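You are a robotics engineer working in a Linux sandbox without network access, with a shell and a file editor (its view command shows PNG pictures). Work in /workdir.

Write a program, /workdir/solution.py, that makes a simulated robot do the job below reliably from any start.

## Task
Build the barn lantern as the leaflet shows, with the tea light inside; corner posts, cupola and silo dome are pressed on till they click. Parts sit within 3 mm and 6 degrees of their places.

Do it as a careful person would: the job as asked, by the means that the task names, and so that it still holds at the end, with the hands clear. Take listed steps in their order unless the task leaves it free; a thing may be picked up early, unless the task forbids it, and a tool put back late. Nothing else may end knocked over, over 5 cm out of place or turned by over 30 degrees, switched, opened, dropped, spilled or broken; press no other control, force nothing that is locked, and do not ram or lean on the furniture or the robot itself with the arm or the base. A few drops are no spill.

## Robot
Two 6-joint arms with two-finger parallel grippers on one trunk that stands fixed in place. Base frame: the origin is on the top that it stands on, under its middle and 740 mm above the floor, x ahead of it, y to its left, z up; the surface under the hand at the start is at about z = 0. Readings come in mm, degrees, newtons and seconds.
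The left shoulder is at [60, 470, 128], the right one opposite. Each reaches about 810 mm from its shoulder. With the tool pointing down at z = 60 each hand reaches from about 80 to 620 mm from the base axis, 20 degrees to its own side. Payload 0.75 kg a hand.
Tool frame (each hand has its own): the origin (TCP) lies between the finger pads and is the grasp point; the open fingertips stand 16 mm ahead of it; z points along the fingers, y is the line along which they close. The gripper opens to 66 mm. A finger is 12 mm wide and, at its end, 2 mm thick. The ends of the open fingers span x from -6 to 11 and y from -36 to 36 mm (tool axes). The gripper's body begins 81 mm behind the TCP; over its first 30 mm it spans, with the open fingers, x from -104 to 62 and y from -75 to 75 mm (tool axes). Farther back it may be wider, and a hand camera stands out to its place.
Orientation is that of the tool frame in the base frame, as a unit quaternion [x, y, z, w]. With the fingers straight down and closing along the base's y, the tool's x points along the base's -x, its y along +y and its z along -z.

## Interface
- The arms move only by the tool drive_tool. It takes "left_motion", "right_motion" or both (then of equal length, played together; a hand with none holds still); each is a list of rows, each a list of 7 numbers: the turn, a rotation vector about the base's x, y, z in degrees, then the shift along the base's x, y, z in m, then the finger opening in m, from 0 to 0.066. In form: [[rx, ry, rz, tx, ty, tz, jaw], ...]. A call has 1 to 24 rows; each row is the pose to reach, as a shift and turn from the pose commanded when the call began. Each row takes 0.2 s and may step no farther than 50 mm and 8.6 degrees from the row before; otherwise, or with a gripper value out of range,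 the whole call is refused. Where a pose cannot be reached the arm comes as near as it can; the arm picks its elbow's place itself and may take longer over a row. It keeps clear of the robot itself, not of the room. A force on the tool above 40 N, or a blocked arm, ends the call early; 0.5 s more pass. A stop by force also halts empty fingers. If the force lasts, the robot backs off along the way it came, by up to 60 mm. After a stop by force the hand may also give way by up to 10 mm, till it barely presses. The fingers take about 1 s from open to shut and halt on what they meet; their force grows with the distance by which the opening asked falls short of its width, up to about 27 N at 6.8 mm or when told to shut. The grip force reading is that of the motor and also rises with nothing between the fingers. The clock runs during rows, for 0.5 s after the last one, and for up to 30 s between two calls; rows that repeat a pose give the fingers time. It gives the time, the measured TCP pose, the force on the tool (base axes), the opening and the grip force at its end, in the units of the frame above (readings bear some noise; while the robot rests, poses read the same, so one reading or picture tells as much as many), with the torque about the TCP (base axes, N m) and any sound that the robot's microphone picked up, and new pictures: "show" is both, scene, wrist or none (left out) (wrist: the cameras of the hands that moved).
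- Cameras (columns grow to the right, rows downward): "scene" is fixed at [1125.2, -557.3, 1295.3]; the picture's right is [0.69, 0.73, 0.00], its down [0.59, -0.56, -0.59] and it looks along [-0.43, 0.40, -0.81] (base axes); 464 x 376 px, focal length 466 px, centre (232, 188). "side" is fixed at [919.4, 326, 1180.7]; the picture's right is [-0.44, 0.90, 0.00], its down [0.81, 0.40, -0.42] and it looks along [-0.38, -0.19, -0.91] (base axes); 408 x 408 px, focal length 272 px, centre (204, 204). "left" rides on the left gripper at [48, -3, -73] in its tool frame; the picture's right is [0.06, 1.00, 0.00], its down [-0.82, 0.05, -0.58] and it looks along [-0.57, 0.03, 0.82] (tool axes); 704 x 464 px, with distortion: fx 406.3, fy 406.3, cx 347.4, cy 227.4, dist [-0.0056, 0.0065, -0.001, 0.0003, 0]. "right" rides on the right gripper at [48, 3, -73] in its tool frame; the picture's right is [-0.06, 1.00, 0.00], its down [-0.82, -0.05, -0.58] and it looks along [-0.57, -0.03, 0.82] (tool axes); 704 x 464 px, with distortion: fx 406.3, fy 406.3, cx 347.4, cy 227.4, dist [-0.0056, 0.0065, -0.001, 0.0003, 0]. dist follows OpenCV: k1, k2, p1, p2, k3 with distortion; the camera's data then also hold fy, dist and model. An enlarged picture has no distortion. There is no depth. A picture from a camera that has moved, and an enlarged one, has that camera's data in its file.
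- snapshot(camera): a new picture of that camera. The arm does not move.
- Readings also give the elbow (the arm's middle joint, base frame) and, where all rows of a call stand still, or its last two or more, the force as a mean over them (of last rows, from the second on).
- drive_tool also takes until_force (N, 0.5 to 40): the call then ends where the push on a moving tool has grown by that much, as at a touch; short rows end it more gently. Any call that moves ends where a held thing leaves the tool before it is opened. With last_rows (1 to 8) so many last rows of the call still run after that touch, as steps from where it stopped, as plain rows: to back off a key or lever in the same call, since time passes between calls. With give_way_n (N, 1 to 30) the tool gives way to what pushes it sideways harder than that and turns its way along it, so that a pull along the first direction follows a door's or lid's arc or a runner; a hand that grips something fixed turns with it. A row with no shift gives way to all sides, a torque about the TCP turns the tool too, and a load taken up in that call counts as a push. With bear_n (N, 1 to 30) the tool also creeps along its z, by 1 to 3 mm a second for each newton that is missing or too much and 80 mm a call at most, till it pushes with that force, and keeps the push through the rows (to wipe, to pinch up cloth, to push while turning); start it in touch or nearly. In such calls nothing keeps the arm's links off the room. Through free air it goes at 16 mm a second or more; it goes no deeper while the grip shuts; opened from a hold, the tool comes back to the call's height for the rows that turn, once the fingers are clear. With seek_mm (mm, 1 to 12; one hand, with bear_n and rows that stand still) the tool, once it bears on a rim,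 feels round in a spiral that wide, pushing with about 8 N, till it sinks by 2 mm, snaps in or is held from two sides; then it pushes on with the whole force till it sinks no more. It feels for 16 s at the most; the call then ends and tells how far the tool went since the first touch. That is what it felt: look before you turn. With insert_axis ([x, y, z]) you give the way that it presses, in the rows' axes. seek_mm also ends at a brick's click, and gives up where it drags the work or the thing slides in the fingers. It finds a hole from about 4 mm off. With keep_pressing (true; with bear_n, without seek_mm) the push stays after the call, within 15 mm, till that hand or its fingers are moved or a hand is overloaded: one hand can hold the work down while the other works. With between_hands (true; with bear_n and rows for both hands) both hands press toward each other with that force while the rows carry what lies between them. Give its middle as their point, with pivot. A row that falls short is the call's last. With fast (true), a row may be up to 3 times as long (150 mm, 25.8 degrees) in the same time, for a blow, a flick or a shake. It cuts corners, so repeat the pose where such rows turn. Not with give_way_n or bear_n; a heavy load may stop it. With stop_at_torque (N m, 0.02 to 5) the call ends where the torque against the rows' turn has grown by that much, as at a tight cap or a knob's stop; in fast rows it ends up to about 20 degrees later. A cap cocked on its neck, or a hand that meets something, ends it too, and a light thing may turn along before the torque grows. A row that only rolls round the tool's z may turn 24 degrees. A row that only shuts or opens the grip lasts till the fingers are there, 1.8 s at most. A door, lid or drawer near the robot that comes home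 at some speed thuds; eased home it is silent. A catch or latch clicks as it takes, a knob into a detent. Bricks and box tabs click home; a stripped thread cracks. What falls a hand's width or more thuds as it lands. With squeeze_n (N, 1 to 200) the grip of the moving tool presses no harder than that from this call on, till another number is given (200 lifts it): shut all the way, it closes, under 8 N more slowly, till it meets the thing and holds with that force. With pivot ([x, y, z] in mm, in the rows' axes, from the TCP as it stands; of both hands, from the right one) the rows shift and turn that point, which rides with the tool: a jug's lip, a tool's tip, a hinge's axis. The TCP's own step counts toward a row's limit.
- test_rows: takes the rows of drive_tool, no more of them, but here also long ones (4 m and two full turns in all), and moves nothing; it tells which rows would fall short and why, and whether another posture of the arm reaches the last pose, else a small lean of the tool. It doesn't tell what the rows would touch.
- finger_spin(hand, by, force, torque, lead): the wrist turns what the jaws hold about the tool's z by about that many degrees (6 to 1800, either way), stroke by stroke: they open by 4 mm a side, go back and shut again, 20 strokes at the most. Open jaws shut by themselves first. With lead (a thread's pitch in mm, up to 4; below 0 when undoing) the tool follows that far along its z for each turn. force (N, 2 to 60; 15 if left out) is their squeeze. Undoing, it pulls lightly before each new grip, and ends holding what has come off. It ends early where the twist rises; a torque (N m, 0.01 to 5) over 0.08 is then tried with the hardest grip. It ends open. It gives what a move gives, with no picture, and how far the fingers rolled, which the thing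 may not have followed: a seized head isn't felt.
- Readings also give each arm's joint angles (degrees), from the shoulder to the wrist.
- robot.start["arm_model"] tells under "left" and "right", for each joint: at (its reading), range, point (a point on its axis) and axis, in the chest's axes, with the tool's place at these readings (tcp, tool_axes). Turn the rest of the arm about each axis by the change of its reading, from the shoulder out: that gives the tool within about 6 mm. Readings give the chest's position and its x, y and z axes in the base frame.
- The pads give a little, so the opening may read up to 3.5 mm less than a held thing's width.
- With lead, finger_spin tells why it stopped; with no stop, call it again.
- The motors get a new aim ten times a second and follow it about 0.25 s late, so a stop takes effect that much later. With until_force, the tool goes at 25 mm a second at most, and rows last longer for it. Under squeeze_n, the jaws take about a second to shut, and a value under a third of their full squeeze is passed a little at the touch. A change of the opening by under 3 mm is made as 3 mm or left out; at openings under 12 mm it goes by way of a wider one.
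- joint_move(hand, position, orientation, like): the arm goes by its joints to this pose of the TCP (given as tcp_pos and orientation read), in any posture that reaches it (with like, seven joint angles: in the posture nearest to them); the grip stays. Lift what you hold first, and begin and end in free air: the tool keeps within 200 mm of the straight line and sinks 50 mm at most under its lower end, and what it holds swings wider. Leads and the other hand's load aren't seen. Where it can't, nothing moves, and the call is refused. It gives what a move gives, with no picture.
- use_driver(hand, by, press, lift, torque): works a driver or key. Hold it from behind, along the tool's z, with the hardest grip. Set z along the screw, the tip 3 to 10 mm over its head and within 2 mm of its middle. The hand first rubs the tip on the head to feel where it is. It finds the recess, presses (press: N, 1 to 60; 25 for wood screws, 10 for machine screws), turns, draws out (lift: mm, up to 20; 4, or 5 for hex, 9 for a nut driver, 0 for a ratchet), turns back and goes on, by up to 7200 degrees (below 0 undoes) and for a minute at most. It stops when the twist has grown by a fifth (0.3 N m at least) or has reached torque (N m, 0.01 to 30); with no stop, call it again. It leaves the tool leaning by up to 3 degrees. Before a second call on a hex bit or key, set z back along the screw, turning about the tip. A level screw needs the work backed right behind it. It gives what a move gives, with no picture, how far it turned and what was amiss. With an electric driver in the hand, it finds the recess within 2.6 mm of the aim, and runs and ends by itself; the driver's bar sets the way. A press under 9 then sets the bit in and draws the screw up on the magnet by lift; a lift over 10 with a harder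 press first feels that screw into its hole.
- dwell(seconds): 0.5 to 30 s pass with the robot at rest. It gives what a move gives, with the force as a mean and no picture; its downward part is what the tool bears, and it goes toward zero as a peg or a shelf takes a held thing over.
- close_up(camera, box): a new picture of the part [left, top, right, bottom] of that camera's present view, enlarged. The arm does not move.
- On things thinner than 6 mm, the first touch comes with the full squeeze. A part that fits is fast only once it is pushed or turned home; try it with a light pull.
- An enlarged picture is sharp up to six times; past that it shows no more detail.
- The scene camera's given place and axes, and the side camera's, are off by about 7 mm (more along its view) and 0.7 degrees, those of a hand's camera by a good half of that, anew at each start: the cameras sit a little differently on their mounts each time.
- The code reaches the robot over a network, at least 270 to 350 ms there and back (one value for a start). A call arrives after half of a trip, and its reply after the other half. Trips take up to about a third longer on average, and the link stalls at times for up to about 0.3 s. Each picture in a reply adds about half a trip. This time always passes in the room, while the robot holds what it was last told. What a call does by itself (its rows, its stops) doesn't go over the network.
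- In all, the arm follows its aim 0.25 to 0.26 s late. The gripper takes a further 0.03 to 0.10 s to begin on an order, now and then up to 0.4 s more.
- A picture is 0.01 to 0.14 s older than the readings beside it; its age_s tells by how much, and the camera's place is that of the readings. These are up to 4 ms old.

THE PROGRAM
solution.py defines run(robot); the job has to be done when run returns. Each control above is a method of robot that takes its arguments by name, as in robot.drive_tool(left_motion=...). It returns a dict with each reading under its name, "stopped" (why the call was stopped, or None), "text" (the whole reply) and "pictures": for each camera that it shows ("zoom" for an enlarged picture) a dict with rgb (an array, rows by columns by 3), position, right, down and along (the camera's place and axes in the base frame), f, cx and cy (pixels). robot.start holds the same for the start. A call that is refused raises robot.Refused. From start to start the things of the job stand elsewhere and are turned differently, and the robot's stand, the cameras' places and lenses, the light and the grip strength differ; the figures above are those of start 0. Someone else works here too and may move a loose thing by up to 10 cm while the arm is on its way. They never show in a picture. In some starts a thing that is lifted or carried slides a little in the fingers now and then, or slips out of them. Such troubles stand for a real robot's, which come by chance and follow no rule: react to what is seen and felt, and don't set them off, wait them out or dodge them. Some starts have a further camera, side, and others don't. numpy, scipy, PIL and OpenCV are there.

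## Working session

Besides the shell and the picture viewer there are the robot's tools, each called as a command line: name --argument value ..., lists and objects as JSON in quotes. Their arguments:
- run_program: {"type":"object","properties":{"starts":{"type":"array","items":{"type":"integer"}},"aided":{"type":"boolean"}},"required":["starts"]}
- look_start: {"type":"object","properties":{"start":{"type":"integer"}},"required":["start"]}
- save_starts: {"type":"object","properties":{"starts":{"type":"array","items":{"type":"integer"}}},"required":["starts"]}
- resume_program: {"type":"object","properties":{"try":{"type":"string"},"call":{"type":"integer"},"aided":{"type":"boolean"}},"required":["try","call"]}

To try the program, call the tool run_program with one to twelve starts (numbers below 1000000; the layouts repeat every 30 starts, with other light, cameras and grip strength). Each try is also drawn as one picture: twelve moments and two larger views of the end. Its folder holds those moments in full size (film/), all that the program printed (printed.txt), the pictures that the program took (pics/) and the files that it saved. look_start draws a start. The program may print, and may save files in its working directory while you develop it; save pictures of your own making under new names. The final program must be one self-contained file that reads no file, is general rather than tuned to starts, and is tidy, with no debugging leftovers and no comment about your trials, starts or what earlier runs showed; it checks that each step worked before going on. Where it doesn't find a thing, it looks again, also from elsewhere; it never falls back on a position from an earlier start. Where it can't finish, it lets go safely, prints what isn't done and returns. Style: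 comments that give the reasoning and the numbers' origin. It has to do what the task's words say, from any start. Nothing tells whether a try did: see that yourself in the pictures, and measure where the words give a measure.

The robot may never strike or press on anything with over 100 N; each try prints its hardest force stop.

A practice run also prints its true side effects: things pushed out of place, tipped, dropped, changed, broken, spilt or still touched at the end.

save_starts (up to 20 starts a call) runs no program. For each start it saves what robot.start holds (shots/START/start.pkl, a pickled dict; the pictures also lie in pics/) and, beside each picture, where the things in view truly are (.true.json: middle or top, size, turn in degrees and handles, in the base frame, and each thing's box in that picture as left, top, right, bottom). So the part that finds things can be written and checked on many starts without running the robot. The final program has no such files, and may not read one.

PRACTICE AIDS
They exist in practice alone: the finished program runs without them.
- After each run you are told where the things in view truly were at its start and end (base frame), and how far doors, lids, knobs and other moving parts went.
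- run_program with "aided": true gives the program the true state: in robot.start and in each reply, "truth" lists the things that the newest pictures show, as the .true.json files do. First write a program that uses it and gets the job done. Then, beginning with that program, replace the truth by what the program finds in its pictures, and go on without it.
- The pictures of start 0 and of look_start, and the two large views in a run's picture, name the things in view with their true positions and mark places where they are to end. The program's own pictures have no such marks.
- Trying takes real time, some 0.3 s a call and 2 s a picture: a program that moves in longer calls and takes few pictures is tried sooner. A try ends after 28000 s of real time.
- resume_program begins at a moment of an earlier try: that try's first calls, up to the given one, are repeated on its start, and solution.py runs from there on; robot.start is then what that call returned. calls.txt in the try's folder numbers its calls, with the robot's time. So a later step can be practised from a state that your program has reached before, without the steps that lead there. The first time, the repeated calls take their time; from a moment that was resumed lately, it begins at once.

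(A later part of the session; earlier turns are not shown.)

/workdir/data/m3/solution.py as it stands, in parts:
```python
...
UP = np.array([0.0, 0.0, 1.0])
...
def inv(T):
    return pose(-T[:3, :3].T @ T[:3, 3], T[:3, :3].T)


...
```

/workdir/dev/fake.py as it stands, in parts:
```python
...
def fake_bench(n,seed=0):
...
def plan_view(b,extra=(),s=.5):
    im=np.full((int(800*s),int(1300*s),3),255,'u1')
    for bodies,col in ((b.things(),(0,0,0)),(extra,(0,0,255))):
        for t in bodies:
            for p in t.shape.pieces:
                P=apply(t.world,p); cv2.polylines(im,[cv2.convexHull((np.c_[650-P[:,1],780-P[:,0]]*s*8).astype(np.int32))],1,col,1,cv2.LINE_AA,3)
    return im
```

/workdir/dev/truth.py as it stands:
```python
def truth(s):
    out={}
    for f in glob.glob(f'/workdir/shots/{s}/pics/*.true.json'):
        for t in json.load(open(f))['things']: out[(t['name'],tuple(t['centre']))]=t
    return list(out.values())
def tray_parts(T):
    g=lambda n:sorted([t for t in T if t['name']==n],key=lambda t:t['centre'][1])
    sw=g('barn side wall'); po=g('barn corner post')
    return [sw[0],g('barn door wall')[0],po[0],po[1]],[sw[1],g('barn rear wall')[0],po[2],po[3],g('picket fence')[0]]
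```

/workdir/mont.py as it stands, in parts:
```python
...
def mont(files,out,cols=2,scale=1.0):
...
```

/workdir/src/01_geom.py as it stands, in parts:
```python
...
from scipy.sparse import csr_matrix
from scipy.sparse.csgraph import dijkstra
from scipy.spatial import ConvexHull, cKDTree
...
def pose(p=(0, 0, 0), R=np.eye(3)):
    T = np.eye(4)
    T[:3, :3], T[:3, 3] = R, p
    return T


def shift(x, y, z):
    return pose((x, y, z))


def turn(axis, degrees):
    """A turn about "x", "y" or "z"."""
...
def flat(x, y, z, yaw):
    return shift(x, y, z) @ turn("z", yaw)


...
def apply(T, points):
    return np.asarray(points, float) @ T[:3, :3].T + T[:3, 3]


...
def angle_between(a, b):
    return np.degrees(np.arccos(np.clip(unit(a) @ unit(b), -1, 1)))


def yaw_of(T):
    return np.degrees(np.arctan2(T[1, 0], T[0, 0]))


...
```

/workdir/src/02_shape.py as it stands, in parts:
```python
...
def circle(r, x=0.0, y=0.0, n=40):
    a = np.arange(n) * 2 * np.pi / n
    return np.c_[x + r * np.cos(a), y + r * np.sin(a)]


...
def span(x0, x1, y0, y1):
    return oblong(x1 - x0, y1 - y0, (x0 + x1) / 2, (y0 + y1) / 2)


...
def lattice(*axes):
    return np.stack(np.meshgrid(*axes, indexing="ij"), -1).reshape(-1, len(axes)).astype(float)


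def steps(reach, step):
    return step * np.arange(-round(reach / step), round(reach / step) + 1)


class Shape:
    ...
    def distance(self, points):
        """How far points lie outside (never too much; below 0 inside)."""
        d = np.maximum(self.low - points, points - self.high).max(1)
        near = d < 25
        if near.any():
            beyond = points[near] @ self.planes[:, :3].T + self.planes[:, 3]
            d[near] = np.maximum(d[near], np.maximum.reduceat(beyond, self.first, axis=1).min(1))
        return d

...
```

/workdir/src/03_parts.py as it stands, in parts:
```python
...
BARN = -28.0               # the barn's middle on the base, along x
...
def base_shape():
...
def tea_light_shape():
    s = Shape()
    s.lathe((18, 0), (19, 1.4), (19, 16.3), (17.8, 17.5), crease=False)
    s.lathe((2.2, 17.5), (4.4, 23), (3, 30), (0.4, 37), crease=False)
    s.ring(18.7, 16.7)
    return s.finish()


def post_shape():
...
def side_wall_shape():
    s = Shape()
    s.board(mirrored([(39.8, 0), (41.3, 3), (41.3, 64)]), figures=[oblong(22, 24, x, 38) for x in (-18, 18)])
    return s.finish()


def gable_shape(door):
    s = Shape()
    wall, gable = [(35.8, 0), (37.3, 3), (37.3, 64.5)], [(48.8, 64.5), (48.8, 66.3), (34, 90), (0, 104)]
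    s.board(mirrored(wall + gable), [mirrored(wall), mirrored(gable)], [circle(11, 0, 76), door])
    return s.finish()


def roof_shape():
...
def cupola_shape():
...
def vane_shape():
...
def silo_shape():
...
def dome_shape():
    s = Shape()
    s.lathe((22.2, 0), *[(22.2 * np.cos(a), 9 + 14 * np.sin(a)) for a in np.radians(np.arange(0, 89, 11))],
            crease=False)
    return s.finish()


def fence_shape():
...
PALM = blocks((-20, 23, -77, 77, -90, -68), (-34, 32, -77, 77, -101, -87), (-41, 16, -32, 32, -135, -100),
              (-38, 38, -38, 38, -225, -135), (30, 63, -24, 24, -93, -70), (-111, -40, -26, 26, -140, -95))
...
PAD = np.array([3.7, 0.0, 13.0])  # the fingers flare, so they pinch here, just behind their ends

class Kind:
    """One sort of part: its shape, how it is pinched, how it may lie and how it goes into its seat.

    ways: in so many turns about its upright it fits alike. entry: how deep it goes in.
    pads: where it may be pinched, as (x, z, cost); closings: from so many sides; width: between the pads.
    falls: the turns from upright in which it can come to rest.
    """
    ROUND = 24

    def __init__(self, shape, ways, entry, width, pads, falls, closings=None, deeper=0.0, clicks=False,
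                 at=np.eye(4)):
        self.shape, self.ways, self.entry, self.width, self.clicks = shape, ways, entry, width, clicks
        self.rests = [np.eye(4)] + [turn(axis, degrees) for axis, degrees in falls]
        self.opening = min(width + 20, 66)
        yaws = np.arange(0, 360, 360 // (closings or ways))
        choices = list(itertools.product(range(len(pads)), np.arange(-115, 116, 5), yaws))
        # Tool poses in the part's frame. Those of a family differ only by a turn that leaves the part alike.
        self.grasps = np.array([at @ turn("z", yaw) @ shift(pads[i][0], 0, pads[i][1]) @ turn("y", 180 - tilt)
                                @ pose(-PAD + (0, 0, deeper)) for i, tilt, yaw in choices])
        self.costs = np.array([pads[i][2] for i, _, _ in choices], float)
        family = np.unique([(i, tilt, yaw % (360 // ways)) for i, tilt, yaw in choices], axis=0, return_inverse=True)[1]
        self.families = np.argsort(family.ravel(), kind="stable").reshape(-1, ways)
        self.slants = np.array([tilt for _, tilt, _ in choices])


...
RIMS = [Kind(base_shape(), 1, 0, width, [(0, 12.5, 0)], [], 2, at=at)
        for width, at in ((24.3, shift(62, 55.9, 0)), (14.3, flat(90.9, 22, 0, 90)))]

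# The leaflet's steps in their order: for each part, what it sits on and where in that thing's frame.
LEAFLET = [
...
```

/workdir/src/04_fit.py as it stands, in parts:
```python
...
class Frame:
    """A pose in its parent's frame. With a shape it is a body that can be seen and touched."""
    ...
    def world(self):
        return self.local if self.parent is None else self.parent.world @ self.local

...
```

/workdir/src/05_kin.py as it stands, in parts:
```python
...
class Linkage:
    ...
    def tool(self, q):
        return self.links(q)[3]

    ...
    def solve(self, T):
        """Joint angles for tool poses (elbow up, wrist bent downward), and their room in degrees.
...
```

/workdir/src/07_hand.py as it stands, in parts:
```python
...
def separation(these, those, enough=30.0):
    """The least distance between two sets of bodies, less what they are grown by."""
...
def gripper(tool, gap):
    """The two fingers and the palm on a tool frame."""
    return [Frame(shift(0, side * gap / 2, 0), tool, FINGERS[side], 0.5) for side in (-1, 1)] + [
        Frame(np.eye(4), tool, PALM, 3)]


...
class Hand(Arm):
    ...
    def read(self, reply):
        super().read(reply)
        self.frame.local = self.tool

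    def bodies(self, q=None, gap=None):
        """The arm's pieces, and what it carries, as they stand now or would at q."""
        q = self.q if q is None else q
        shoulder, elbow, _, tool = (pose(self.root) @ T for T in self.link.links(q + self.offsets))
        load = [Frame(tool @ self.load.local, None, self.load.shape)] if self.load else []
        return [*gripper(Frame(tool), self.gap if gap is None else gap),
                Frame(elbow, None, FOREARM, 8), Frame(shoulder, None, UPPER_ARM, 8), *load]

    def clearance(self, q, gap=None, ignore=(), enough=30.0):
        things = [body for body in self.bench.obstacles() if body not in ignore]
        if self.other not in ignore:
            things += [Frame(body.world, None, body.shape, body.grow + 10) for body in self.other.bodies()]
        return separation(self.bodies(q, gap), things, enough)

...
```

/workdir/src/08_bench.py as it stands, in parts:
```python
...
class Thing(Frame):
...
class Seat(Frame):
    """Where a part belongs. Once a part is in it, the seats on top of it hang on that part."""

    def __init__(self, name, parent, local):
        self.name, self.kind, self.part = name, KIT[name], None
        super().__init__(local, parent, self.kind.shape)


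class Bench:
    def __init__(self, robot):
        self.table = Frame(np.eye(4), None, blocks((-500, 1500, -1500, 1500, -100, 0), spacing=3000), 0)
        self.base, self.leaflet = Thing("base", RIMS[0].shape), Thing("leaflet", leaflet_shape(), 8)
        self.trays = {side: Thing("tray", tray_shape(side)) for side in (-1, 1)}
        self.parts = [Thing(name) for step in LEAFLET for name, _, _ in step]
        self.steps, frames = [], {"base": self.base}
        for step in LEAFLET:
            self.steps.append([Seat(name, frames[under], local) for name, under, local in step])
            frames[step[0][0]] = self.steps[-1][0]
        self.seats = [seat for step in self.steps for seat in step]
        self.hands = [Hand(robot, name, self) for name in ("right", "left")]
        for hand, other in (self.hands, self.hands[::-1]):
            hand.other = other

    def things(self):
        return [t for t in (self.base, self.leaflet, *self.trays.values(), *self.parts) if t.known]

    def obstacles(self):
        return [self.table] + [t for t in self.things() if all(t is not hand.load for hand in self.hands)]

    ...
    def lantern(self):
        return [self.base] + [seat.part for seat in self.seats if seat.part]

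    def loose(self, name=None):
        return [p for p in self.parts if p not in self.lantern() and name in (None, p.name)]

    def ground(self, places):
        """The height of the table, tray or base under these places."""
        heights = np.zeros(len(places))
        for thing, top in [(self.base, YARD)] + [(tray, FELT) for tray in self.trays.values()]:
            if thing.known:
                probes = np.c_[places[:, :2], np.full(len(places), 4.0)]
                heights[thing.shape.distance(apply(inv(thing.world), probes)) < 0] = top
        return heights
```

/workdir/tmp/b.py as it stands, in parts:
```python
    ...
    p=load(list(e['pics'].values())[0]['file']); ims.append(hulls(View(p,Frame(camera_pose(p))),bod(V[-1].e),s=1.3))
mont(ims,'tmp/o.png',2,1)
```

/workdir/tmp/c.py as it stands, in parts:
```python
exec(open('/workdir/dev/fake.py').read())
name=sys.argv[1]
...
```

```bash
cd /workdir && python3 - <<'E'
s=open('src/03_parts.py').read()
a=s.index("class Kind:"); b=s.index("# The leaflet's steps")
new='''Grasp = collections.namedtuple("Grasp", "tool width opening")  # the tool's pose in the part's frame


class Kind:
    """One sort of part: its shape, how it is pinched, how it may lie and how it goes into its seat.

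    ways: in so many turns about its upright it fits alike. entry: how deep it goes in.
    pinches: (x, y, z, turn of the closing line from y, width, cost).
    falls: the turns from upright in which it can come to rest.
    """
    ROUND = 24

    def __init__(self, shape, ways, entry, pinches, falls, stands=True, clicks=False):
        self.shape, self.ways, self.entry, self.stands, self.clicks = shape, ways, entry, stands, clicks
        self.rests = [np.eye(4)] + [turn(axis, degrees) for axis, degrees in falls]
        self.spins = np.array([turn("z", 360 * i / ways) for i in range(ways)])
        # One row for each way of holding it; the poses in a row differ by turns that leave the part alike.
        rows = [(flat(x, y, z, yaw + flip) @ turn("y", 180 - slant) @ pose(-PAD), width, cost, slant)
                for x, y, z, yaw, width, cost in pinches for flip in (0, 180)[:1 + ways % 2] for slant in steps(115, 5)]
        tools, self.widths, self.costs, self.slants = map(np.array, zip(*rows))
        self.tools = self.spins @ tools[:, None]

    def grasp(self, row, way):
        return Grasp(self.tools[row, way], self.widths[row], min(self.widths[row] + 18, 66))


BOARD = dict(falls=[("x", 90)], stands=False)
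GABLE = [(0, 0, 95, 0, 4, 0), (-20, 0, 82, 0, 4, 0.3), (20, 0, 82, 0, 4, 0.3)]
KIT = {
    # The base is pinched by the rims between its recesses and its edge.
    "base": Kind(base_shape(), 1, 0, [(62, 55.9, 12.5, 0, 24.3, 0), (90.9, 22, 12.5, 90, 14.3, 0),
                                      (BARN, 43.9, 12.5, 0, 48.3, 0), (BARN, -43.9, 12.5, 0, 48.3, 0)], []),
    "tea light": Kind(tea_light_shape(), Kind.ROUND, 8,
                      [(0, 0, 13.5, 0, 38, 0), (0, 0, 15.5, 0, 38, 0.4), (0, 0, 23.5, 0, 8.8, 1.5)],
                      [("y", 90), ("y", 133)]),
    "post": Kind(post_shape(), 4, 8.5, [(0, 0, 62, 0, 14, 0)], [("y", 89)], stands=False, clicks=True),
    "side wall": Kind(side_wall_shape(), 2, 64, [(x, 0, 57, 0, 4, abs(x) / 30) for x in (0, -15, 15)], **BOARD),
    "rear wall": Kind(gable_shape(span(-19, 19, 10, 48)), 2, 64, GABLE, **BOARD),
    "door wall": Kind(gable_shape(span(-19.5, 19.5, 0, 45.5)), 2, 64, GABLE, **BOARD),
    "roof": Kind(roof_shape(), 2, 12, [(0, 0, 55, yaw, 24, 0) for yaw in (0, 90)],
                 [("x", 90), ("y", 123), ("y", 135)]),
    "cupola": Kind(cupola_shape(), Kind.ROUND, 8.5, [(0, 0, 13.5, 0, 28, 0)], [("y", 78), ("y", 124)], clicks=True),
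    "vane": Kind(vane_shape(), 1, 12.5, [(0, 0, 23, 0, 4, 0)], [("x", 98), ("x", -98)]),
    "silo": Kind(silo_shape(), Kind.ROUND, 8, [(0, 0, 78, 0, 42, 0), (0, 0, 62, 0, 42, 0.3)], [("y", 90)]),
    "dome": Kind(dome_shape(), Kind.ROUND, 7, [(0, 0, 7, 0, 44.4, 0), (0, 0, 8.5, 0, 44.4, 0.3)], [("y", 180)],
                 clicks=True),
    "fence": Kind(fence_shape(), 2, 8, [(x, 0, 31, 0, 4, abs(x) / 30) for x in (0, -12, 12)], **BOARD),
}

'''
s=s[:a]+new+s[b:]
open('src/03_parts.py','w').write(s)
s=open('src/08_bench.py').read()
s=s.replace('Thing("base", RIMS[0].shape)','Thing("base")')
s=s.replace('''    def ground(self, places):''','''    def flats(self):
        return [self.table, self.base, *self.trays.values()]

    def ground(self, places):''')
open('src/08_bench.py','w').write(s)
E
cat > src/10_plan.py <<'E'


# ----------------------------------------------------------------------------
# Planning. Pointing straight down, a hand barely reaches the middle of the table, so it pinches
# a part at a slant that suits both the place where it lies and its seat.
# ----------------------------------------------------------------------------

APPROACH = 45.0   # the fingers come from so far back along their own line
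HOVER = 14.0      # a part arrives so far above the mouth of its seat
LIFT = 22.0       # enough to draw a part out of its holder, or to swing the base over a tray's edge
AWKWARD = 3.0     # the cost of a slant of 43 degrees at both ends; worth looking for another way
HOPELESS = 9.0

# The part goes to seat.world @ spin, which for the finished lantern is the same as seat.world.
Plan = collections.namedtuple("Plan", "cost hand part seat grasp spin")


def effort(hand, T, lift):
    """The cost of working at these tool poses, drawing back from them and lifting from them."""
    tilt = np.degrees(np.arccos(np.clip(-T[..., 2, 2], -1, 1)))
    lean = np.degrees(np.arcsin(np.clip(T[..., 2, 1], -1, 1)))
    strain = hand.strain(np.array([T, shift(0, 0, lift) @ T, T @ shift(0, 0, -APPROACH)])).max(0)
    return (tilt / 35) ** 2 + (lean / 20) ** 2 + strain


def crowding(gap):
    """The cost of passing things so closely; poses are good to about 2 mm."""
    return np.inf if gap < 2 else (max(12 - gap, 0) / 8) ** 2


def crowding_at(hand, part, at, grasp, lift):
    """The cost of how closely the open hand comes to things at a part with pose at, behind and above it."""
    T, flats = at @ grasp.tool, [body for body in hand.bench.flats() if body is not part]
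    # The fingertips have to come close to the part and to what it stands on, whose height is known well.
    least = 2 + 4 * separation(gripper(Frame(T), grasp.opening), [Frame(at, None, part.shape), *flats], 3)
    for P in T, T @ shift(0, 0, -APPROACH), T @ shift(0, 0, -APPROACH / 2), shift(0, 0, lift) @ T:
        if least >= 2:
            least = min(least, hand.clearance(hand.solve(P)[0], grasp.opening, [part, hand.other, *flats], 12))
    return crowding(least)


def best_grasp(hand, part, start, seat):
    """The cheapest way for this hand to take the part at pose start and to put it into the seat."""
    kind = part.kind
    ends = (start, LIFT), (seat.world, seat.entry + HOVER)
    costs = np.array([effort(hand, at @ kind.tools, lift) for at, lift in ends])
    checked = set()
    while True:  # clearances take long to work out, so only the favourites are checked
        sums = costs.min(2).sum(0) + kind.costs
        row = sums.argmin()
        take, put = costs[:, row].argmin(1)
        doubts = {(0, row, take), (1, row, put)} - checked
        if not doubts or sums[row] >= HOPELESS:
            return Plan(min(sums[row], HOPELESS), hand, part, seat, kind.grasp(row, take), kind.spins[put - take])
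        for end, _, way in doubts:
            costs[end, row, way] += crowding_at(hand, part, ends[end][0], kind.grasp(row, way), ends[end][1])
        checked |= doubts


def cheapest(plans):
    return min(plans, key=lambda plan: plan.cost)


def best_plan(bench, part, start, seat):
    return cheapest(best_grasp(hand, part, start, seat) for hand in bench.hands)


def next_plan(bench, seats):
    """Shares out the parts among one step's empty seats, and returns the plan to do first."""
    parts = [part for part in bench.loose() if part.known and part.name in [seat.name for seat in seats]]
    plans = [[part.name == seat.name and best_plan(bench, part, part.world, seat) for seat in seats] for part in parts]
    pairs = linear_sum_assignment([[plan.cost ** 2 if plan else 1e4 for plan in row] for row in plans])
    # The hardest of the easy ones comes first, while the others aren't in its way yet.
    return max((plans[i][j] for i, j in zip(*pairs)), key=lambda plan: plan.cost * np.sign(AWKWARD - plan.cost))


def sweep(points, poses, things):
    """For each pose, how near the points of a body in that pose come to the things."""
    least, middle = np.full(len(poses), 30.0), points.mean(0)
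    radius = np.linalg.norm(points - middle, axis=1).max()
    for thing in things:
        T = inv(thing.world) @ poses
        near = thing.shape.distance(T[:, :3, :3] @ middle + T[:, :3, 3]) < radius + least
        P = points @ np.swapaxes(T[near, :3, :3], 1, 2) + T[near, None, :3, 3]
        gaps = thing.shape.distance(P.reshape(-1, 3)).reshape(P.shape[:2]).min(1) - thing.grow
        least[near] = np.minimum(least[near], gaps)
    return least


def one_end(hand, part, at, lift):
    """For every other way of holding the part, what it costs with the part at this pose."""
    kind = part.kind
    costs, best = effort(hand, at @ kind.tools, lift), np.full(len(kind.tools), HOPELESS)
    for row in np.flatnonzero(kind.slants % 10 == 0):
        for way in np.argsort(costs[row]):
            if costs[row, way] < min(best[row] - 0.3, 5):
                best[row] = min(best[row], costs[row, way] + crowding_at(hand, part, at, kind.grasp(row, way), lift))
    return np.tile((best + kind.costs)[:, None], kind.ways)


def other_end(hand, kind, known, poses, lift):
    """Roughly the cost of a whole move whose other end is at each of many poses."""
    best = np.full(len(poses), HOPELESS)
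    for row, way in sorted(zip(*np.nonzero(known < HOPELESS)), key=known.__getitem__):
        if way % (kind.ways // 12 + 1) == 0:
            worth = np.flatnonzero(known[row, way] < best - 0.2)
            T = poses[worth] @ kind.tools[row, way]
            cost = known[row, way] + effort(hand, T, lift)
            good = cost < best[worth]
            good[good] = sweep(PALM.corners, T[good], [hand.bench.leaflet, hand.bench.table]) > 6
            best[worth[good]] = cost[good]
    return best


def resting(shape, R):
    """The pose, turned by R, in which a shape lies on the plane z = 0 with its middle over the origin."""
    return shift(*-apply(R, shape.middle)[:2], -apply(R, shape.corners)[:, 2].min()) @ R


def detour(bench, part, seat):
    """A plan to set the part down on a free spot, from where a better grip takes it to its seat."""
    kind, others = part.kind, [thing for thing in bench.things() if thing is not part]
    # What lies between the trays, the leaflet and the arms' feet is surely table.
    table = np.vstack([apply(t.world, t.shape.corners) for t in (bench.leaflet, *bench.trays.values())]
                      + [hand.link.shoulder for hand in bench.hands])
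    rim = ConvexHull(table[:, :2]).equations
    spots = lattice(np.arange(180, 720, 25), steps(550, 25), [0])
    spots = spots[(spots[:, :2] @ rim[:, :2].T + rim[:, 2]).max(1) < -kind.shape.radius]
    spots[:, 2] = bench.ground(spots)
    disc = np.vstack([np.c_[circle(r), np.full(40, 7)] for r in np.arange(kind.shape.radius + 15, 0, -8)])
    spots = np.array([pose(spot) for spot in spots])
    spots = spots[sweep(disc, spots, others) > 5]
    spots = [S for S in spots if np.ptp(bench.ground(apply(S, 0.8 * disc))) == 0]
    turns = [resting(kind.shape, turn("z", yaw) @ R) for R in kind.rests[1 - kind.stands:3] for yaw in range(0, 360, 30)]
    poses = np.array([S @ R for S in spots for R in turns]).reshape(-1, 4, 4)
    legs = [np.minimum(*[other_end(hand, kind, one_end(hand, part, at, lift), poses, LIFT) for hand in bench.hands])
            for at, lift in ((part.world, LIFT), (seat.world, seat.entry + HOVER))]
    plans, rough = [], np.hypot(*legs)
    while len(plans) < 12 and rough.min(initial=HOPELESS) < min([HOPELESS] + [plan.cost - 0.5 for plan in plans]):
        spot = Seat(part.name, None, poses[rough.argmin()], entry=LIFT - HOVER)
        there, on = best_plan(bench, part, part.world, spot), best_plan(bench, part, spot.world, seat)
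        plans.append(there._replace(cost=np.hypot(there.cost, on.cost)))
        rough[np.linalg.norm((poses - spot.world)[:, :2, 3], axis=1) < 45] = np.inf
    return plans


# ----------------------------------------------------------------------------
# Where the base should stand: both arms have to reach it, and a wall or the fence
# can only be pinched at a slant within its own plane, so its turn matters too.
# ----------------------------------------------------------------------------

GRID = (np.arange(300, 700, 20), np.arange(-300, 301, 10), np.arange(0, 360, 15))  # x, y, yaw


def outlook(bench, stances):
    """The squared cost of each step that is left, with the base at each stance."""
    def cost(part, seat):
        kind, best = part.kind, []
        for hand in bench.hands:
            known = taking[part, hand].copy()
            for row, way in zip(*np.nonzero(known < AWKWARD + 2)) if kind.ways < Kind.ROUND else ():
                grasp = kind.grasp(row, way)
                known[row, way] += crowding(separation(gripper(Frame(seat.world @ grasp.tool), grasp.opening), built, 12))
            best.append(other_end(hand, kind, known, stances @ inv(bench.base.world) @ seat.world, seat.entry + HOVER))
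        # What can stand on the table can also make a detour.
        return np.minimum(np.minimum(*best), AWKWARD + 0.5 if kind.stands else HOPELESS) ** 2

    costs, taking = [], {}
    for k, step in enumerate(bench.steps):
        built, shares = sum(bench.steps[:k], []), []
        for name in sorted({seat.name for seat in step if not seat.part}):
            seats = [seat for seat in step if seat.name == name and not seat.part]
            parts = [part for part in bench.loose(name) if part.known]
            taking.update({(p, hand): one_end(hand, p, p.world, LIFT) for p in parts for hand in bench.hands})
            table = [[cost(part, seat) for seat in seats] for part in parts]
            shares += [np.min([sum(row[j] for row, j in zip(table, order))
                               for order in itertools.permutations(range(len(seats)))], axis=0)] if parts else []
        costs += [sum(shares)] if shares else []
        for part, _ in taking:  # by the next step these have left their places
            part.known = False
    for part, _ in taking:
        part.known = True
    return np.array(costs)


def base_moves(bench):
    """The moves that bring the base to its best stance: for each the hand, the grasp and the base's path."""
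    base, cells = bench.base, lattice(*GRID)
    here = np.r_[base.world[:2, 3], yaw_of(base.world) % 360]
    start = np.abs(cells - here).sum(1).argmin()
    stances = np.array([flat(x, y, 0, yaw) for x, y, yaw in cells + here - cells[start]])
    others = [thing for thing in bench.things() if thing not in bench.lantern()]
    cloud = base.shape.cloud
    sole = cloud[(cloud[:, 2] < 1) & ((np.abs(cloud[:, :2]) > base.shape.high[:2] - 3).any(1)
                                      | (np.arange(len(cloud)) % 3 == 0))]
    lies = (sweep(sole + 4 * UP, stances, others) > 3.9) | (np.arange(len(cells)) == start)
    # While it is empty it may be lifted over the trays' edges; later it is only slid.
    swings = sweep(sole + LIFT * UP, stances, others) > 8 if len(bench.lantern()) == 1 else lies
    free = np.flatnonzero(lies | swings)
    stances, lies, start, n = stances[free], lies[free], np.searchsorted(free, start), len(free)
    spots = np.c_[cells[free, :2] / (20, 10), 3.83 * np.cos(np.radians(cells[free, 2:] - (0, 90)))]
    a, b = cKDTree(spots).query_pairs(1.8, output_type="ndarray").T  # on this scale each step of the grid is 1

    # A graph with one layer for the base lying free, and one for each way of holding it.
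    holds, edges = [None], []
    for hand, row in itertools.product(bench.hands, np.flatnonzero(np.isin(base.kind.slants, steps(45, 15)))):
        grasp = base.kind.grasp(row, 0)
        if separation(gripper(Frame(base.world @ grasp.tool), grasp.opening), bench.lantern()[1:]) > 8:
            T = stances @ grasp.tool
            cost, q = effort(hand, T, LIFT), hand.solve(T)[0]
            good = cost < AWKWARD
            good[good] = sweep(PALM.cloud[::6], T[good], others) > 15
            joined = good[a] & good[b] & (np.abs(q[a] - q[b]).max(1) < 40)
            layer, at = n * len(holds), np.flatnonzero(good & lies)
            edges += [(at, layer + at, 0.4 + 0.15 * cost[at]),
                      (layer + a[joined], layer + b[joined], 0.01 * np.linalg.norm(spots[a] - spots[b], axis=1)[joined])]
            holds.append((hand, grasp))
    if not edges:
        return []
    i, j, weights = map(np.concatenate, zip(*edges))
    bother, before = dijkstra(csr_matrix((weights, (i, j)), (n * len(holds),) * 2), False, start, True)
    near = np.flatnonzero(np.isfinite(bother[:n]))
    costs = outlook(bench, stances[near])
    # A stance is kept for as many steps as it serves. The rest are reckoned at the best stance that
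    # it can be slid to, plus the bother of that.
    slides = lies[a] & lies[b]
    island = connected_components(csr_matrix((slides[slides], (a[slides], b[slides])), (n, n)), False)[1][near]
    best = np.array([costs[:, island == k].min(1, initial=np.inf) for k in range(island.max() + 1)])[island].T
    again = np.r_[np.full(len(costs) - 1, 6), 0][:, None]
    nodes = [near[(bother[near] + best.sum(0) + (np.cumsum(costs - best, axis=0) + again).min(0)).argmin()]]
    while nodes[0] != start:
        nodes.insert(0, before[nodes[0]])
    runs = [(holds[layer], np.array(list(run)) % n) for layer, run in itertools.groupby(nodes, lambda node: node // n)]
    return [(*hold, shift(0, 0, 0 if lies[run].all() else LIFT) @ stances[run]) for hold, run in runs if hold]
E
python3 - <<'E'
s=open('/workdir/src/08_bench.py').read()
s=s.replace('''    def __init__(self, name, parent, local):
        self.name, self.kind, self.part = name, KIT[name], None
''','''    def __init__(self, name, parent, local, entry=None):
        self.name, self.kind, self.part, self.entry = name, KIT[name], None, entry or KIT[name].entry
''')
open('/workdir/src/08_bench.py','w').write(s)
E
cat > dev/sim.py <<'E'
exec(open('/workdir/dev/fake.py').read())
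tilt=lambda T:angle_between(T[:3,2],-UP)
for n in map(int,sys.argv[1:]):
    b=fake_bench(n%100,n//100); t0=time.time(); out=[]; first=True; tb=0
    for step in b.steps:
        while [s for s in step if not s.part] and [p for p in b.loose() if p.known and p.name in [s.name for s in step]]:
            seats=[s for s in step if not s.part]; p=next_plan(b,seats)
            if first or (p.cost>AWKWARD and not p.part.kind.stands) or p.part.name=='silo':
                t1=time.time(); M=base_moves(b); first=False; tb+=time.time()-t1
                if M: b.base.local=M[-1][2][-1].copy(); b.base.local[2,3]=0; out.append('[%s->%.0f,%.0f,%.0f]'%(''.join(m[0].name[0].upper() if m[2][0,2,3] else m[0].name[0] for m in M),*b.base.local[:2,3],yaw_of(b.base.local))); p=next_plan(b,seats)
            for _ in range(2):
              if p.cost>AWKWARD:
                D=detour(b,p.part,p.seat)
                if D and cheapest(D).cost+.7<p.cost:
                    d=cheapest(D); out.append('(%s %.1f via %s%.1f/%.0f,%.0f)'%(p.part.name[:4],p.cost,d.hand.name[0],d.cost,tilt(p.part.world@d.grasp.tool),tilt(d.seat.world@d.spin@d.grasp.tool))); p.part.local=d.seat.world; p=next_plan(b,seats)
                else: break
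            out+=['%s:%s%.1f/%.0f'%(p.part.name[:4],p.hand.name[0],p.cost,tilt(p.grasp.tool))]*int(p.cost>2)
            p.part.put(p.seat.world,p.seat.parent); p.seat.part=p.part
    print(n,' '.join(out),'%.0fs(%.0f)'%(time.time()-t0,tb),flush=True)
E
export OMP_NUM_THREADS=1 OPENBLAS_NUM_THREADS=1; (python3 dev/sim.py 0 1 2 3 4 5 6 7 8 9 > tmp/s1 2>&1 & python3 dev/sim.py 10 11 12 13 14 15 16 17 18 19 > tmp/s2 2>&1; wait); cat tmp/s1 tmp/s2
```

```text
Traceback (most recent call last):
  File "/workdir/dev/sim.py", line 9, in <module>
    t1=time.time(); M=base_moves(b); first=False; tb+=time.time()-t1
                      ~~~~~~~~~~^^^
  File "/workdir/src/10_plan.py", line 227, in base_moves
    island = connected_components(csr_matrix((slides[slides], (a[slides], b[slides])), (n, n)), False)[1][near]
             ^^^^^^^^^^^^^^^^^^^^
NameError: name 'connected_components' is not defined
Traceback (most recent call last):
  File "/workdir/dev/sim.py", line 9, in <module>
    t1=time.time(); M=base_moves(b); first=False; tb+=time.time()-t1
                      ~~~~~~~~~~^^^
  File "/workdir/src/10_plan.py", line 227, in base_moves
    island = connected_components(csr_matrix((slides[slides], (a[slides], b[slides])), (n, n)), False)[1][near]
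             ^^^^^^^^^^^^^^^^^^^^
NameError: name 'connected_components' is not defined
```

```bash
cd /workdir && sed -i 's/^from scipy.sparse.csgraph import dijkstra/from scipy.sparse.csgraph import connected_components, dijkstra/' src/01_geom.py; export OMP_NUM_THREADS=1 OPENBLAS_NUM_THREADS=1; (python3 dev/sim.py 0 1 2 3 4 5 6 7 8 9 > tmp/s1 2>&1 & python3 dev/sim.py 10 11 12 13 14 15 16 17 18 19 > tmp/s2 2>&1; wait); cat tmp/s1 tmp/s2
```

```text
0 [l->388,26,79] cupo:l3.0/45 fenc:l2.1/30 23s(19)
1 [l->453,-31,94] (tea  5.2 via r2.0/19,0) side:l2.6/35 (cupo 5.2 via l3.1/2,2) cupo:l3.1/55 (vane 9.0 via l3.4/0,0) vane:l3.4/40 dome:l3.2/35 fenc:l2.1/30 35s(15)
2 [l->387,29,77] (cupo 3.7 via l2.7/2,3) cupo:l2.7/45 fenc:l2.1/30 30s(21)
3 [l->394,42,68] cupo:l2.6/45 fenc:l2.1/30 22s(19)
4 [r->484,-61,-114] post:l2.7/35 [r->404,-21,-69] cupo:l2.3/35 (vane 9.0 via l1.4/10,10) [r->464,-21,141] fenc:l2.1/30 34s(29)
5 [L->374,56,80] cupo:l3.5/45 fenc:l2.1/30 29s(20)
6 [r->370,-61,86] side:l2.9/30 cupo:l3.1/55 vane:r9.0/80 dome:l2.7/30 fenc:l2.1/30 34s(24)
7 [r->420,-20,108] [l->400,30,108] door:r3.0/40 cupo:l2.8/45 (vane 9.0 via l0.8/0,0) fenc:l2.1/30 27s(21)
8 [L->376,100,88] tea :r9.0/65 (cupo 5.1 via l2.6/1,2) cupo:l2.6/40 fenc:l2.1/25 31s(18)
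9 [r->360,5,82] side:l2.2/10 cupo:l3.1/50 fenc:l2.1/30 27s(20)
10 [ll->408,26,65] post:r9.0/115 vane:r9.0/115 fenc:l2.1/30 23s(19)
11 [l->397,26,83] (cupo 4.3 via l2.6/3,2) cupo:l2.6/40 fenc:l2.1/30 22s(15)
12 [l->384,17,67] cupo:l2.9/45 fenc:l2.1/30 20s(17)
13 [l->389,22,99] (tea  3.8 via l3.0/30,50) [l->409,22,114] side:r2.6/35 door:r5.9/55 (cupo 3.6 via l2.8/2,15) cupo:l2.6/35 (vane 9.0 via l0.7/5,5) fenc:l2.1/30 68s(24)
14 [r->459,-77,166] [r->459,-67,-149] side:l2.4/35 [r->439,-27,-74] (cupo 3.5 via l2.6/13,12) cupo:l2.6/35 vane:r9.0/115 [r->459,-47,121] fenc:l2.1/30 34s(26)
15 (tea  9.0 via r3.9/35,35) [l->477,141,64] [l->457,131,139] side:r5.7/50 [l->397,101,79] cupo:l3.1/50 fenc:l2.1/30 41s(32)
16 [ll->402,53,68] cupo:l3.3/55 vane:r9.0/115 silo:l3.8/55 fenc:l2.1/30 27s(17)
17 [R->385,30,74] cupo:l3.6/45 fenc:l2.1/30 27s(19)
18 [l->359,87,94] (cupo 5.3 via l2.7/3,2) cupo:l2.6/40 (vane 9.0 via l0.3/0,0) fenc:l2.1/30 30s(20)
19 [l->420,48,77] (tea  9.0 via r4.5/25,25) side:r9.0/70 (cupo 3.3 via l2.6/7,8) cupo:l2.6/40 fenc:l2.1/30 44s(19)
```

```bash
cd /workdir && export OMP_NUM_THREADS=1 OPENBLAS_NUM_THREADS=1; python3 - <<'E'
s=open('src/10_plan.py').read()
s=s.replace('''            known = taking[part, hand].copy()
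''','''            # What can stand on the table can make a detour, and is then taken at any moderate slant.
            known = np.minimum(taking[part, hand], 2 + (kind.slants[:, None] / 30) ** 2 if kind.stands else HOPELESS)
''').replace('''        # What can stand on the table can also make a detour.
        return np.minimum(np.minimum(*best), AWKWARD + 0.5 if kind.stands else HOPELESS) ** 2
''','''        return np.minimum(*best) ** 2
''')
open('src/10_plan.py','w').write(s)
s=open('src/03_parts.py').read()
s=s.replace("[(0, 0, 23, 0, 4, 0)], [(\"x\", 98)","[(0, 0, 23, 0, 4, 0), (0, 0, 21.5, 90, 44.5, 1.5)], [(\"x\", 98)")
open('src/03_parts.py','w').write(s)
E
cat > tmp/c.py <<'E'
exec(open('/workdir/dev/fake.py').read())
name=sys.argv[1]
for n in map(int,sys.argv[2:]):
    b=fake_bench(n); 
    for st in b.steps:
        if name in [s.name for s in st]: break
        for s in st:
            for p in b.loose(s.name): p.known=False
    for p in b.loose(name):
     for h in b.hands:
      k=p.kind; c=effort(h,p.world@k.tools,LIFT)+k.costs[:,None]; o={}; why={}
      for r,w in sorted(zip(*np.nonzero(c<8)),key=c.__getitem__):
        t=abs(k.slants[r])
        if c[r,w]<o.get(t,8):
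            g=k.grasp(r,w); o[t]=min(o.get(t,99),c[r,w]+crowding_at(h,p,p.world,g,LIFT))
            d=min((separation([a],[x]),i,getattr(x,'name','table')) for i,a in enumerate(h.bodies(h.solve(p.world@g.tool)[0],g.opening)) for x in b.obstacles()); why[t]=max(why.get(t,(-99,)),d)
      if o: print(n,h.name,p.middle.round(),round(np.linalg.norm((p.middle-h.link.shoulder)[:2])),'tilt',round(angle_between(p.world[:3,2],UP)),' '.join('%d:%s'%(t,'%.1f'%v if v<50 else '(%.0f,%d,%s)'%why[t]) for t,v in sorted(o.items()) if t<66))
E
python3 tmp/c.py 'tea light' 8 15 19; python3 tmp/c.py 'side wall' 19 15;  python3 tmp/c.py 'post' 10; python3 tmp/c.py 'door wall' 13
```

```text
8 right [571. -38.  27.] 669 tilt 0 25:(-2,1,side wall) 30:(-2,1,side wall) 35:(-2,1,side wall) 40:(-3,2,post) 45:(-1,1,side wall) 50:(-2,1,side wall) 55:(-4,2,door wall) 60:(-2,1,side wall) 65:(-5,2,post)
8 left [571. -38.  27.] 721 tilt 0 40:(-6,1,side wall) 45:(-1,1,side wall) 50:(-1,0,side wall) 55:(-0,0,side wall) 60:(-0,0,tea light) 65:(-0,0,tea light)
15 right [630. -62.  27.] 701 tilt 0 35:2.0 40:4.2 45:(-1,2,roof) 50:(-5,2,roof) 55:(-9,2,door wall) 60:(-10,2,side wall) 65:(-11,2,side wall)
15 left [630. -62.  27.] 780 tilt 0 60:(-17,4,leaflet)
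19 right [ 629. -149.   27.] 653 tilt 0 20:2.0 25:1.0 30:3.2 35:(0,0,tea light) 40:(-2,0,post) 45:(-4,2,door wall) 50:(-5,2,post) 55:(-5,2,post) 60:(-8,2,post) 65:(-9,2,post)
19 right [ 564. -113.   40.] 618 tilt 0 25:1.6 30:1.1 35:1.2 40:1.5 45:1.9 50:2.8 55:4.2 60:(-6,2,door wall) 65:(-8,2,door wall)
19 left [ 564. -113.   40.] 771 tilt 0 
19 left [523. 279.  40.] 501 tilt 0 0:0.0 5:0.0 10:0.1 15:0.2 20:0.3 25:0.5 30:0.8 35:1.0 40:1.4 45:1.8 50:2.8 55:4.4 60:(-6,2,rear wall) 65:(-9,2,rear wall)
15 right [536. -71.  40.] 621 tilt 0 45:3.7 50:3.4 55:4.5 60:(-6,2,door wall) 65:(-9,2,door wall)
15 left [536. -71.  40.] 720 tilt 0 40:(-2,4,leaflet) 45:3.3 50:3.0 55:3.3 60:4.0 65:5.1
15 left [506. 361.  40.] 459 tilt 0 0:0.0 5:0.0 10:0.1 15:0.2 20:0.3 25:0.5 30:0.8 35:1.1 40:1.4 45:1.8 50:2.2 55:2.7 60:3.2 65:4.0
10 right [ 594. -342.   45.] 549 tilt 0 0:0.0 5:0.0 10:0.1 15:0.2 20:0.3 25:0.5 30:0.7 35:1.0 40:1.4 45:1.8 50:2.2 55:2.7 60:3.2 65:3.9
10 left [679. 359.  45.] 629 tilt 0 20:0.3 25:0.5 30:0.9 35:2.1 40:(-0,2,rear wall) 45:(-6,2,rear wall)
10 right [ 600. -288.   45.] 570 tilt 0 5:0.0 10:0.1 15:0.2 20:0.3 25:0.5 30:0.7 35:1.0 40:1.4 45:1.8 50:2.3 55:2.8 60:3.5 65:4.2
10 left [670. 305.  45.] 632 tilt 0 15:1.2 20:0.3 25:0.5 30:0.9 35:1.7 40:(2,2,rear wall) 45:(-3,2,rear wall)
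13 right [ 560. -269.   60.] 539 tilt 0 0:0.0 5:0.0 10:0.1 15:0.2 20:0.3 25:0.5 30:0.8 35:1.0 40:1.4 45:1.7 50:2.2 55:2.6 60:3.2 65:3.8
```

```bash
cd /workdir && export OMP_NUM_THREADS=1 OPENBLAS_NUM_THREADS=1; cat > tmp/d.py <<'E'
exec(open('/workdir/dev/fake.py').read())
def why(n,name,stance):
    b=fake_bench(n); b.base.local=flat(stance[0],stance[1],0,stance[2])
    for st in b.steps:
        if name in [s.name for s in st]: break
        for s in st:
            p=b.loose(s.name)[0]; p.put(s.world,s.parent); s.part=p
    print(np.sqrt(outlook(b,b.base.local[None])).T)
    for s in st:
     if s.name==name:
      p=b.loose(name)[0]
      for h in b.hands:
        k=p.kind; c=effort(h,s.world@k.tools,s.entry+HOVER)+k.costs[:,None]; o={}; why={}
        for r,w in sorted(zip(*np.nonzero(c<8)),key=c.__getitem__):
          t=k.slants[r]
          if c[r,w]<o.get(t,8):
            g=k.grasp(r,w); o[t]=min(o.get(t,99),c[r,w]+crowding_at(h,p,s.world,g,s.entry+HOVER))
            d=min((separation([a],[x]),i,getattr(x,'name','table')) for T in (np.eye(4),shift(0,0,-45)) for i,a in enumerate(h.bodies(h.solve(s.world@g.tool@T)[0],g.opening)) for x in b.obstacles()); why[t]=max(why.get(t,(-99,)),d)
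        if o: print(n,h.name,s.middle.round(),' '.join('%d:%s'%(t,'%.1f'%v if v<50 else '(%.0f,%d,%s)'%why[t]) for t,v in sorted(o.items()) if abs(t)<51))
why(19,'side wall',(420,48,77))
E
python3 tmp/d.py
```

```text
[[2.16 1.   0.78 2.43 1.24 0.   0.   2.08]]
19 right [404. -20.  46.] -50:(-56,2,leaflet) -45:(-43,2,leaflet) -40:(-29,2,leaflet) -35:(-26,3,leaflet) -30:(-24,3,leaflet) -25:(-23,3,leaflet) -20:(-22,3,leaflet) -15:(-22,3,leaflet) -10:(-23,3,leaflet) -5:(-24,3,leaflet) 10:(-23,3,leaflet) 15:(-23,3,leaflet) 20:(-24,3,leaflet) 25:(-25,3,leaflet) 30:(-23,3,leaflet) 35:(-24,3,leaflet) 40:(-23,3,leaflet) 45:(-26,3,leaflet) 50:(-28,3,leaflet)
19 left [404. -20.  46.] -50:(-56,2,leaflet) -45:(-43,2,leaflet) -40:(-29,2,leaflet) -35:(-13,2,leaflet) -30:(0,2,leaflet) -25:1.2 -20:0.8 -15:1.1 15:1.2 20:0.5 25:0.7 30:0.8 35:1.1 40:1.5 45:2.8 50:(-13,2,leaflet)
19 left [423.  62.  46.] -50:(-34,2,leaflet) -45:(-21,2,leaflet) -40:(-6,2,leaflet) -35:2.0 -30:1.0 -25:0.6 -20:0.4 -15:0.3 -10:0.2 -5:0.0 0:0.1 5:0.1 10:0.2 15:0.3 20:0.5 25:0.6 30:0.9 35:1.1 40:1.5 45:2.0 50:3.2
```

```bash
cd /workdir && export OMP_NUM_THREADS=1 OPENBLAS_NUM_THREADS=1; python3 - <<'E'
s=open('src/10_plan.py').read()
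s=s.replace('''def one_end(hand''','''def passes_leaflet(hand, T):
    """For many tool poses at once, whether the forearm and the hand keep clear of the leaflet."""
    leaflet, link = hand.bench.leaflet, hand.link
    azimuth, lean = np.radians(hand.solve(T)[0] + hand.offsets + (0, link.crook, 0, 0, 0, 0)).T[:2]
    elbow = link.shoulder + link.upper * np.c_[np.cos(azimuth) * np.sin(lean), np.sin(azimuth) * np.sin(lean), np.cos(lean)]
    forearm = np.linspace(elbow, T[:, :3, 3] - link.hand * T[:, :3, 2], 12).reshape(-1, 3)
    gaps = leaflet.shape.distance(apply(inv(leaflet.world), forearm)).reshape(12, -1).min(0)
    return (gaps > 58) & (sweep(PALM.corners, T, [leaflet, hand.bench.table]) > 6)


def one_end(hand''')
s=s.replace("good[good] = sweep(PALM.corners, T[good], [hand.bench.leaflet, hand.bench.table]) > 6","good[good] = passes_leaflet(hand, T[good])")
s=s.replace("good[good] = sweep(PALM.cloud[::6], T[good], others) > 15","good[good] = passes_leaflet(hand, T[good]) & (sweep(PALM.cloud[::6], T[good], others) > 15)")
old=s[s.index("    # The hardest of the easy ones"):s.index("def sweep(")]
s=s.replace(old,'''    chosen = [plans[i][j] for i, j in zip(*pairs)]
    chosen = [plan for plan in chosen if plan.cost < AWKWARD] or [cheapest(chosen)]

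    def hindered(plan):
        bench.expected = [seat for seat in seats if seat is not plan.seat]
        cost, bench.expected = best_grasp(plan.hand, plan.part, plan.part.world, plan.seat).cost, []
        return cost

    return max(chosen, key=hindered)  # first the one that the others would be most in the way of


''')
s=s.replace('''    """The cost of passing things so closely; poses are good to about 2 mm."""
    return np.inf if gap < 2 else (max(12 - gap, 0) / 8) ** 2''','''    """The cost of passing things so closely. Poses are good to about 2 mm, and the shapes have 1 to spare."""
    return np.inf if gap < -1 else (max(12 - gap, 0) / 8) ** 2 + max(2 - gap, 0)''')
s=s.replace("        if least >= 2:","        if crowding(least) < HOPELESS:")
open('src/10_plan.py','w').write(s)
s=open('src/08_bench.py').read()
s=s.replace("        return [self.table] + [t for","        return [self.table, *self.expected] + [t for")
s=s.replace("        self.hands = [Hand","        self.expected = []  # seats that a plan is to count as filled already\n        self.hands = [Hand")
open('src/08_bench.py','w').write(s)
s=open('src/02_shape.py').read()
s=s.replace("        near = d < 25\n","        near = d < 25 + self.radius / 8\n")
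open('src/02_shape.py','w').write(s)
s=open('src/03_parts.py').read()
s=s.replace("min(self.widths[row] + 18, 66))","min(1.1 * self.widths[row] + 14, 66))").replace("(0, 0, 23.5, 0, 8.8, 1.5)","(0, 0, 24.5, 0, 8.8, 1.5)")
open('src/03_parts.py','w').write(s)
E
(python3 dev/sim.py 0 1 2 3 4 5 6 7 8 9 > tmp/s1 2>&1 & python3 dev/sim.py 10 11 12 13 14 15 16 17 18 19 > tmp/s2 2>&1; wait); cat tmp/s1 tmp/s2 | sed 's/fenc:l2.[01]\/[23][05]//'
```

```text
0 [rr->388,26,79] cupo:l2.8/45  39s(32)
1 [l->473,-31,49] (tea  5.4 via r2.0/19,0) [ll->393,-41,94] (cupo 5.3 via l3.1/2,2) cupo:l3.1/55 (vane 9.0 via l2.3/20,20) vane:l2.2/35 dome:l3.2/35  66s(33)
2 [l->387,29,77] (cupo 3.7 via l2.7/2,3) cupo:l2.7/45  49s(37)
3 [l->374,52,83] (cupo 6.4 via l3.4/15,2) cupo:l3.0/50  45s(34)
4 [r->484,-61,-114] post:l2.7/35 [r->384,-51,66] cupo:l2.5/40 (vane 5.2 via l4.3/0,0) (vane 4.3 via l3.4/20,20) vane:r2.6/30  56s(49)
5 [l->394,56,65] cupo:l3.4/45  47s(34)
6 [r->390,-51,71] cupo:l3.1/55 vane:r9.0/115 dome:l2.7/30  56s(44)
7 [r->420,-50,-87] (tea  3.0 via r1.0/0,0) cupo:l2.8/45 (vane 9.0 via l1.6/0,0) [r->520,-30,153]  44s(25)
8 [L->376,100,88] tea :r9.0/65 (cupo 5.1 via l2.6/1,2) cupo:l2.6/40  55s(36)
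9 [r->360,15,82] cupo:l2.9/50  36s(32)
10 post:l4.3/30 post:r9.0/115 side:r2.1/35 side:r9.0/115 rear:l3.4/35 door:r9.0/115 roof:r2.8/40 (vane 9.0 via l6.0/10,10) vane:l5.7/50 silo:r9.0/115 dome:r9.0/115 fenc:r9.0/115 47s(40)
11 [r->397,26,83] (cupo 4.3 via l2.6/3,2) cupo:l2.6/40  30s(22)
12 [l->364,17,82] cupo:l2.9/45  30s(25)
13 [l->469,92,-171] (tea  3.7 via r2.5/10,20) [l->449,42,159] [l->449,22,159] side:r2.8/40 [l->429,32,24] roof:r2.6/35 (cupo 5.2 via l2.8/2,15) cupo:l2.6/35 [l->449,32,129]  75s(55)
14 [r->459,-77,166] [r->459,-67,-149] side:l2.4/35 [rl->419,-27,76] cupo:l3.4/40 (vane 9.0 via l3.5/0,0) vane:l3.5/40  54s(45)
15 (tea  9.0 via r3.1/35,35) [l->477,141,64] [l->457,131,139] side:r5.8/50 [l->417,111,64] cupo:l3.0/50  78s(63)
16 [ll->402,63,68] tea :r2.1/10 side:r2.5/20 cupo:l3.4/55 vane:r9.0/115 silo:l3.8/55  41s(28)
17 [R->385,30,74] cupo:l3.5/45  35s(27)
18 [l->359,87,94] (cupo 5.3 via l2.6/3,2) cupo:l2.6/40 vane:l2.7/5  46s(32)
19 (tea  9.0 via r2.4/25,25) [l->420,38,-88] post:r4.0/40 [rl->460,38,167] side:r3.3/40 [l->420,58,77] cupo:l3.2/55  73s(59)
```

```bash
cd /workdir && export OMP_NUM_THREADS=1 OPENBLAS_NUM_THREADS=1; python3 - <<'E'
s=open('src/10_plan.py').read()
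s=s.replace('''reshape(12, -1).min(0)
    return (gaps > 58) &''','''reshape(12, -1).T - np.repeat([42, 24, 30, 34], 3)
    return (gaps.min(1) > 18) &''')
open('src/10_plan.py','w').write(s)
E
cat > tmp/d.py <<'E'
exec(open('/workdir/dev/fake.py').read())
src=open('src/10_plan.py').read().replace("    runs = [(holds","    globals().update(LOC=locals())\n    runs = [(holds"); exec(src)
ims=[]
for n in map(int,sys.argv[1:]):
    b=fake_bench(n); M=base_moves(b); L=LOC; st=L['stances']; tot=L['costs'].sum(0)
    print(n,'free',L['n'],'lies',L['lies'].sum(),'near',len(L['near']),'islands',len(set(L['island'])),'moves',[(m[0].name,m[2][-1][:3,3],round(yaw_of(m[2][-1]))) for m in M])
    for i in np.argsort(tot)[:2]: S=st[L['near'][i]]; print('  ',S[:2,3],round(yaw_of(S)),np.sqrt(L['costs'][:,i]),L['bother'][L['near'][i]])
    print('   min',np.sqrt(L['costs'].min(1)))
    ims.append(plan_view(b,[Frame(st[L['near'][tot.argmin()]],None,b.base.shape)],.6))
mont(ims,'tmp/o.png',2)
E
python3 tmp/d.py 10 13 14 19
```

```text
10 free 5155 lies 1798 near 1 islands 1 moves []
   [568.   6.] -25 [1.52 9.34 9.42 9.17 2.76 5.25 6.28 7.88 9.  ] 0.0
   min [1.52 9.34 9.42 9.17 2.76 5.25 6.28 7.88 9.  ]
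13 free 5987 lies 2566 near 2422 islands 1 moves [('left', array([469.,  92.,   0.]), -171)]
   [389.  32.] 99 [2.   1.84 2.7  1.7  0.65 2.22 2.64 0.   1.44 2.09] 0.9307397870569045
   [389.  22.] 99 [2.05 1.84 2.71 1.47 0.65 2.43 2.77 0.   1.44 2.08] 0.9348819226806354
   min [2.   1.82 2.29 0.23 0.65 2.   0.28 0.   1.44 2.06]
14 free 5053 lies 2756 near 2613 islands 1 moves [('right', array([459., -77.,   0.]), 166)]
   [419.   3.] 76 [0.   1.62 1.58 0.84 0.16 2.19 2.56 0.   1.33 2.1 ] 1.7280564261085631
   [419.  -7.] 76 [0.   1.62 2.64 0.95 0.16 2.19 2.56 0.   1.33 2.1 ] 1.7248778338866275
   min [0.   0.93 1.56 0.24 0.   2.   0.8  0.   1.33 2.08]
19 free 5878 lies 2024 near 1975 islands 1 moves []
   [400.  38.] 92 [2.   1.22 2.05 1.5  0.66 2.44 0.82 0.   0.   2.09] 1.7799968002486444
   [400.  48.] 92 [2.   1.21 2.05 1.8  1.54 2.2  0.82 0.   0.   2.09] 1.7768182080267088
   min [2.   1.21 1.82 0.47 0.66 2.   0.12 0.   0.   2.06]
```

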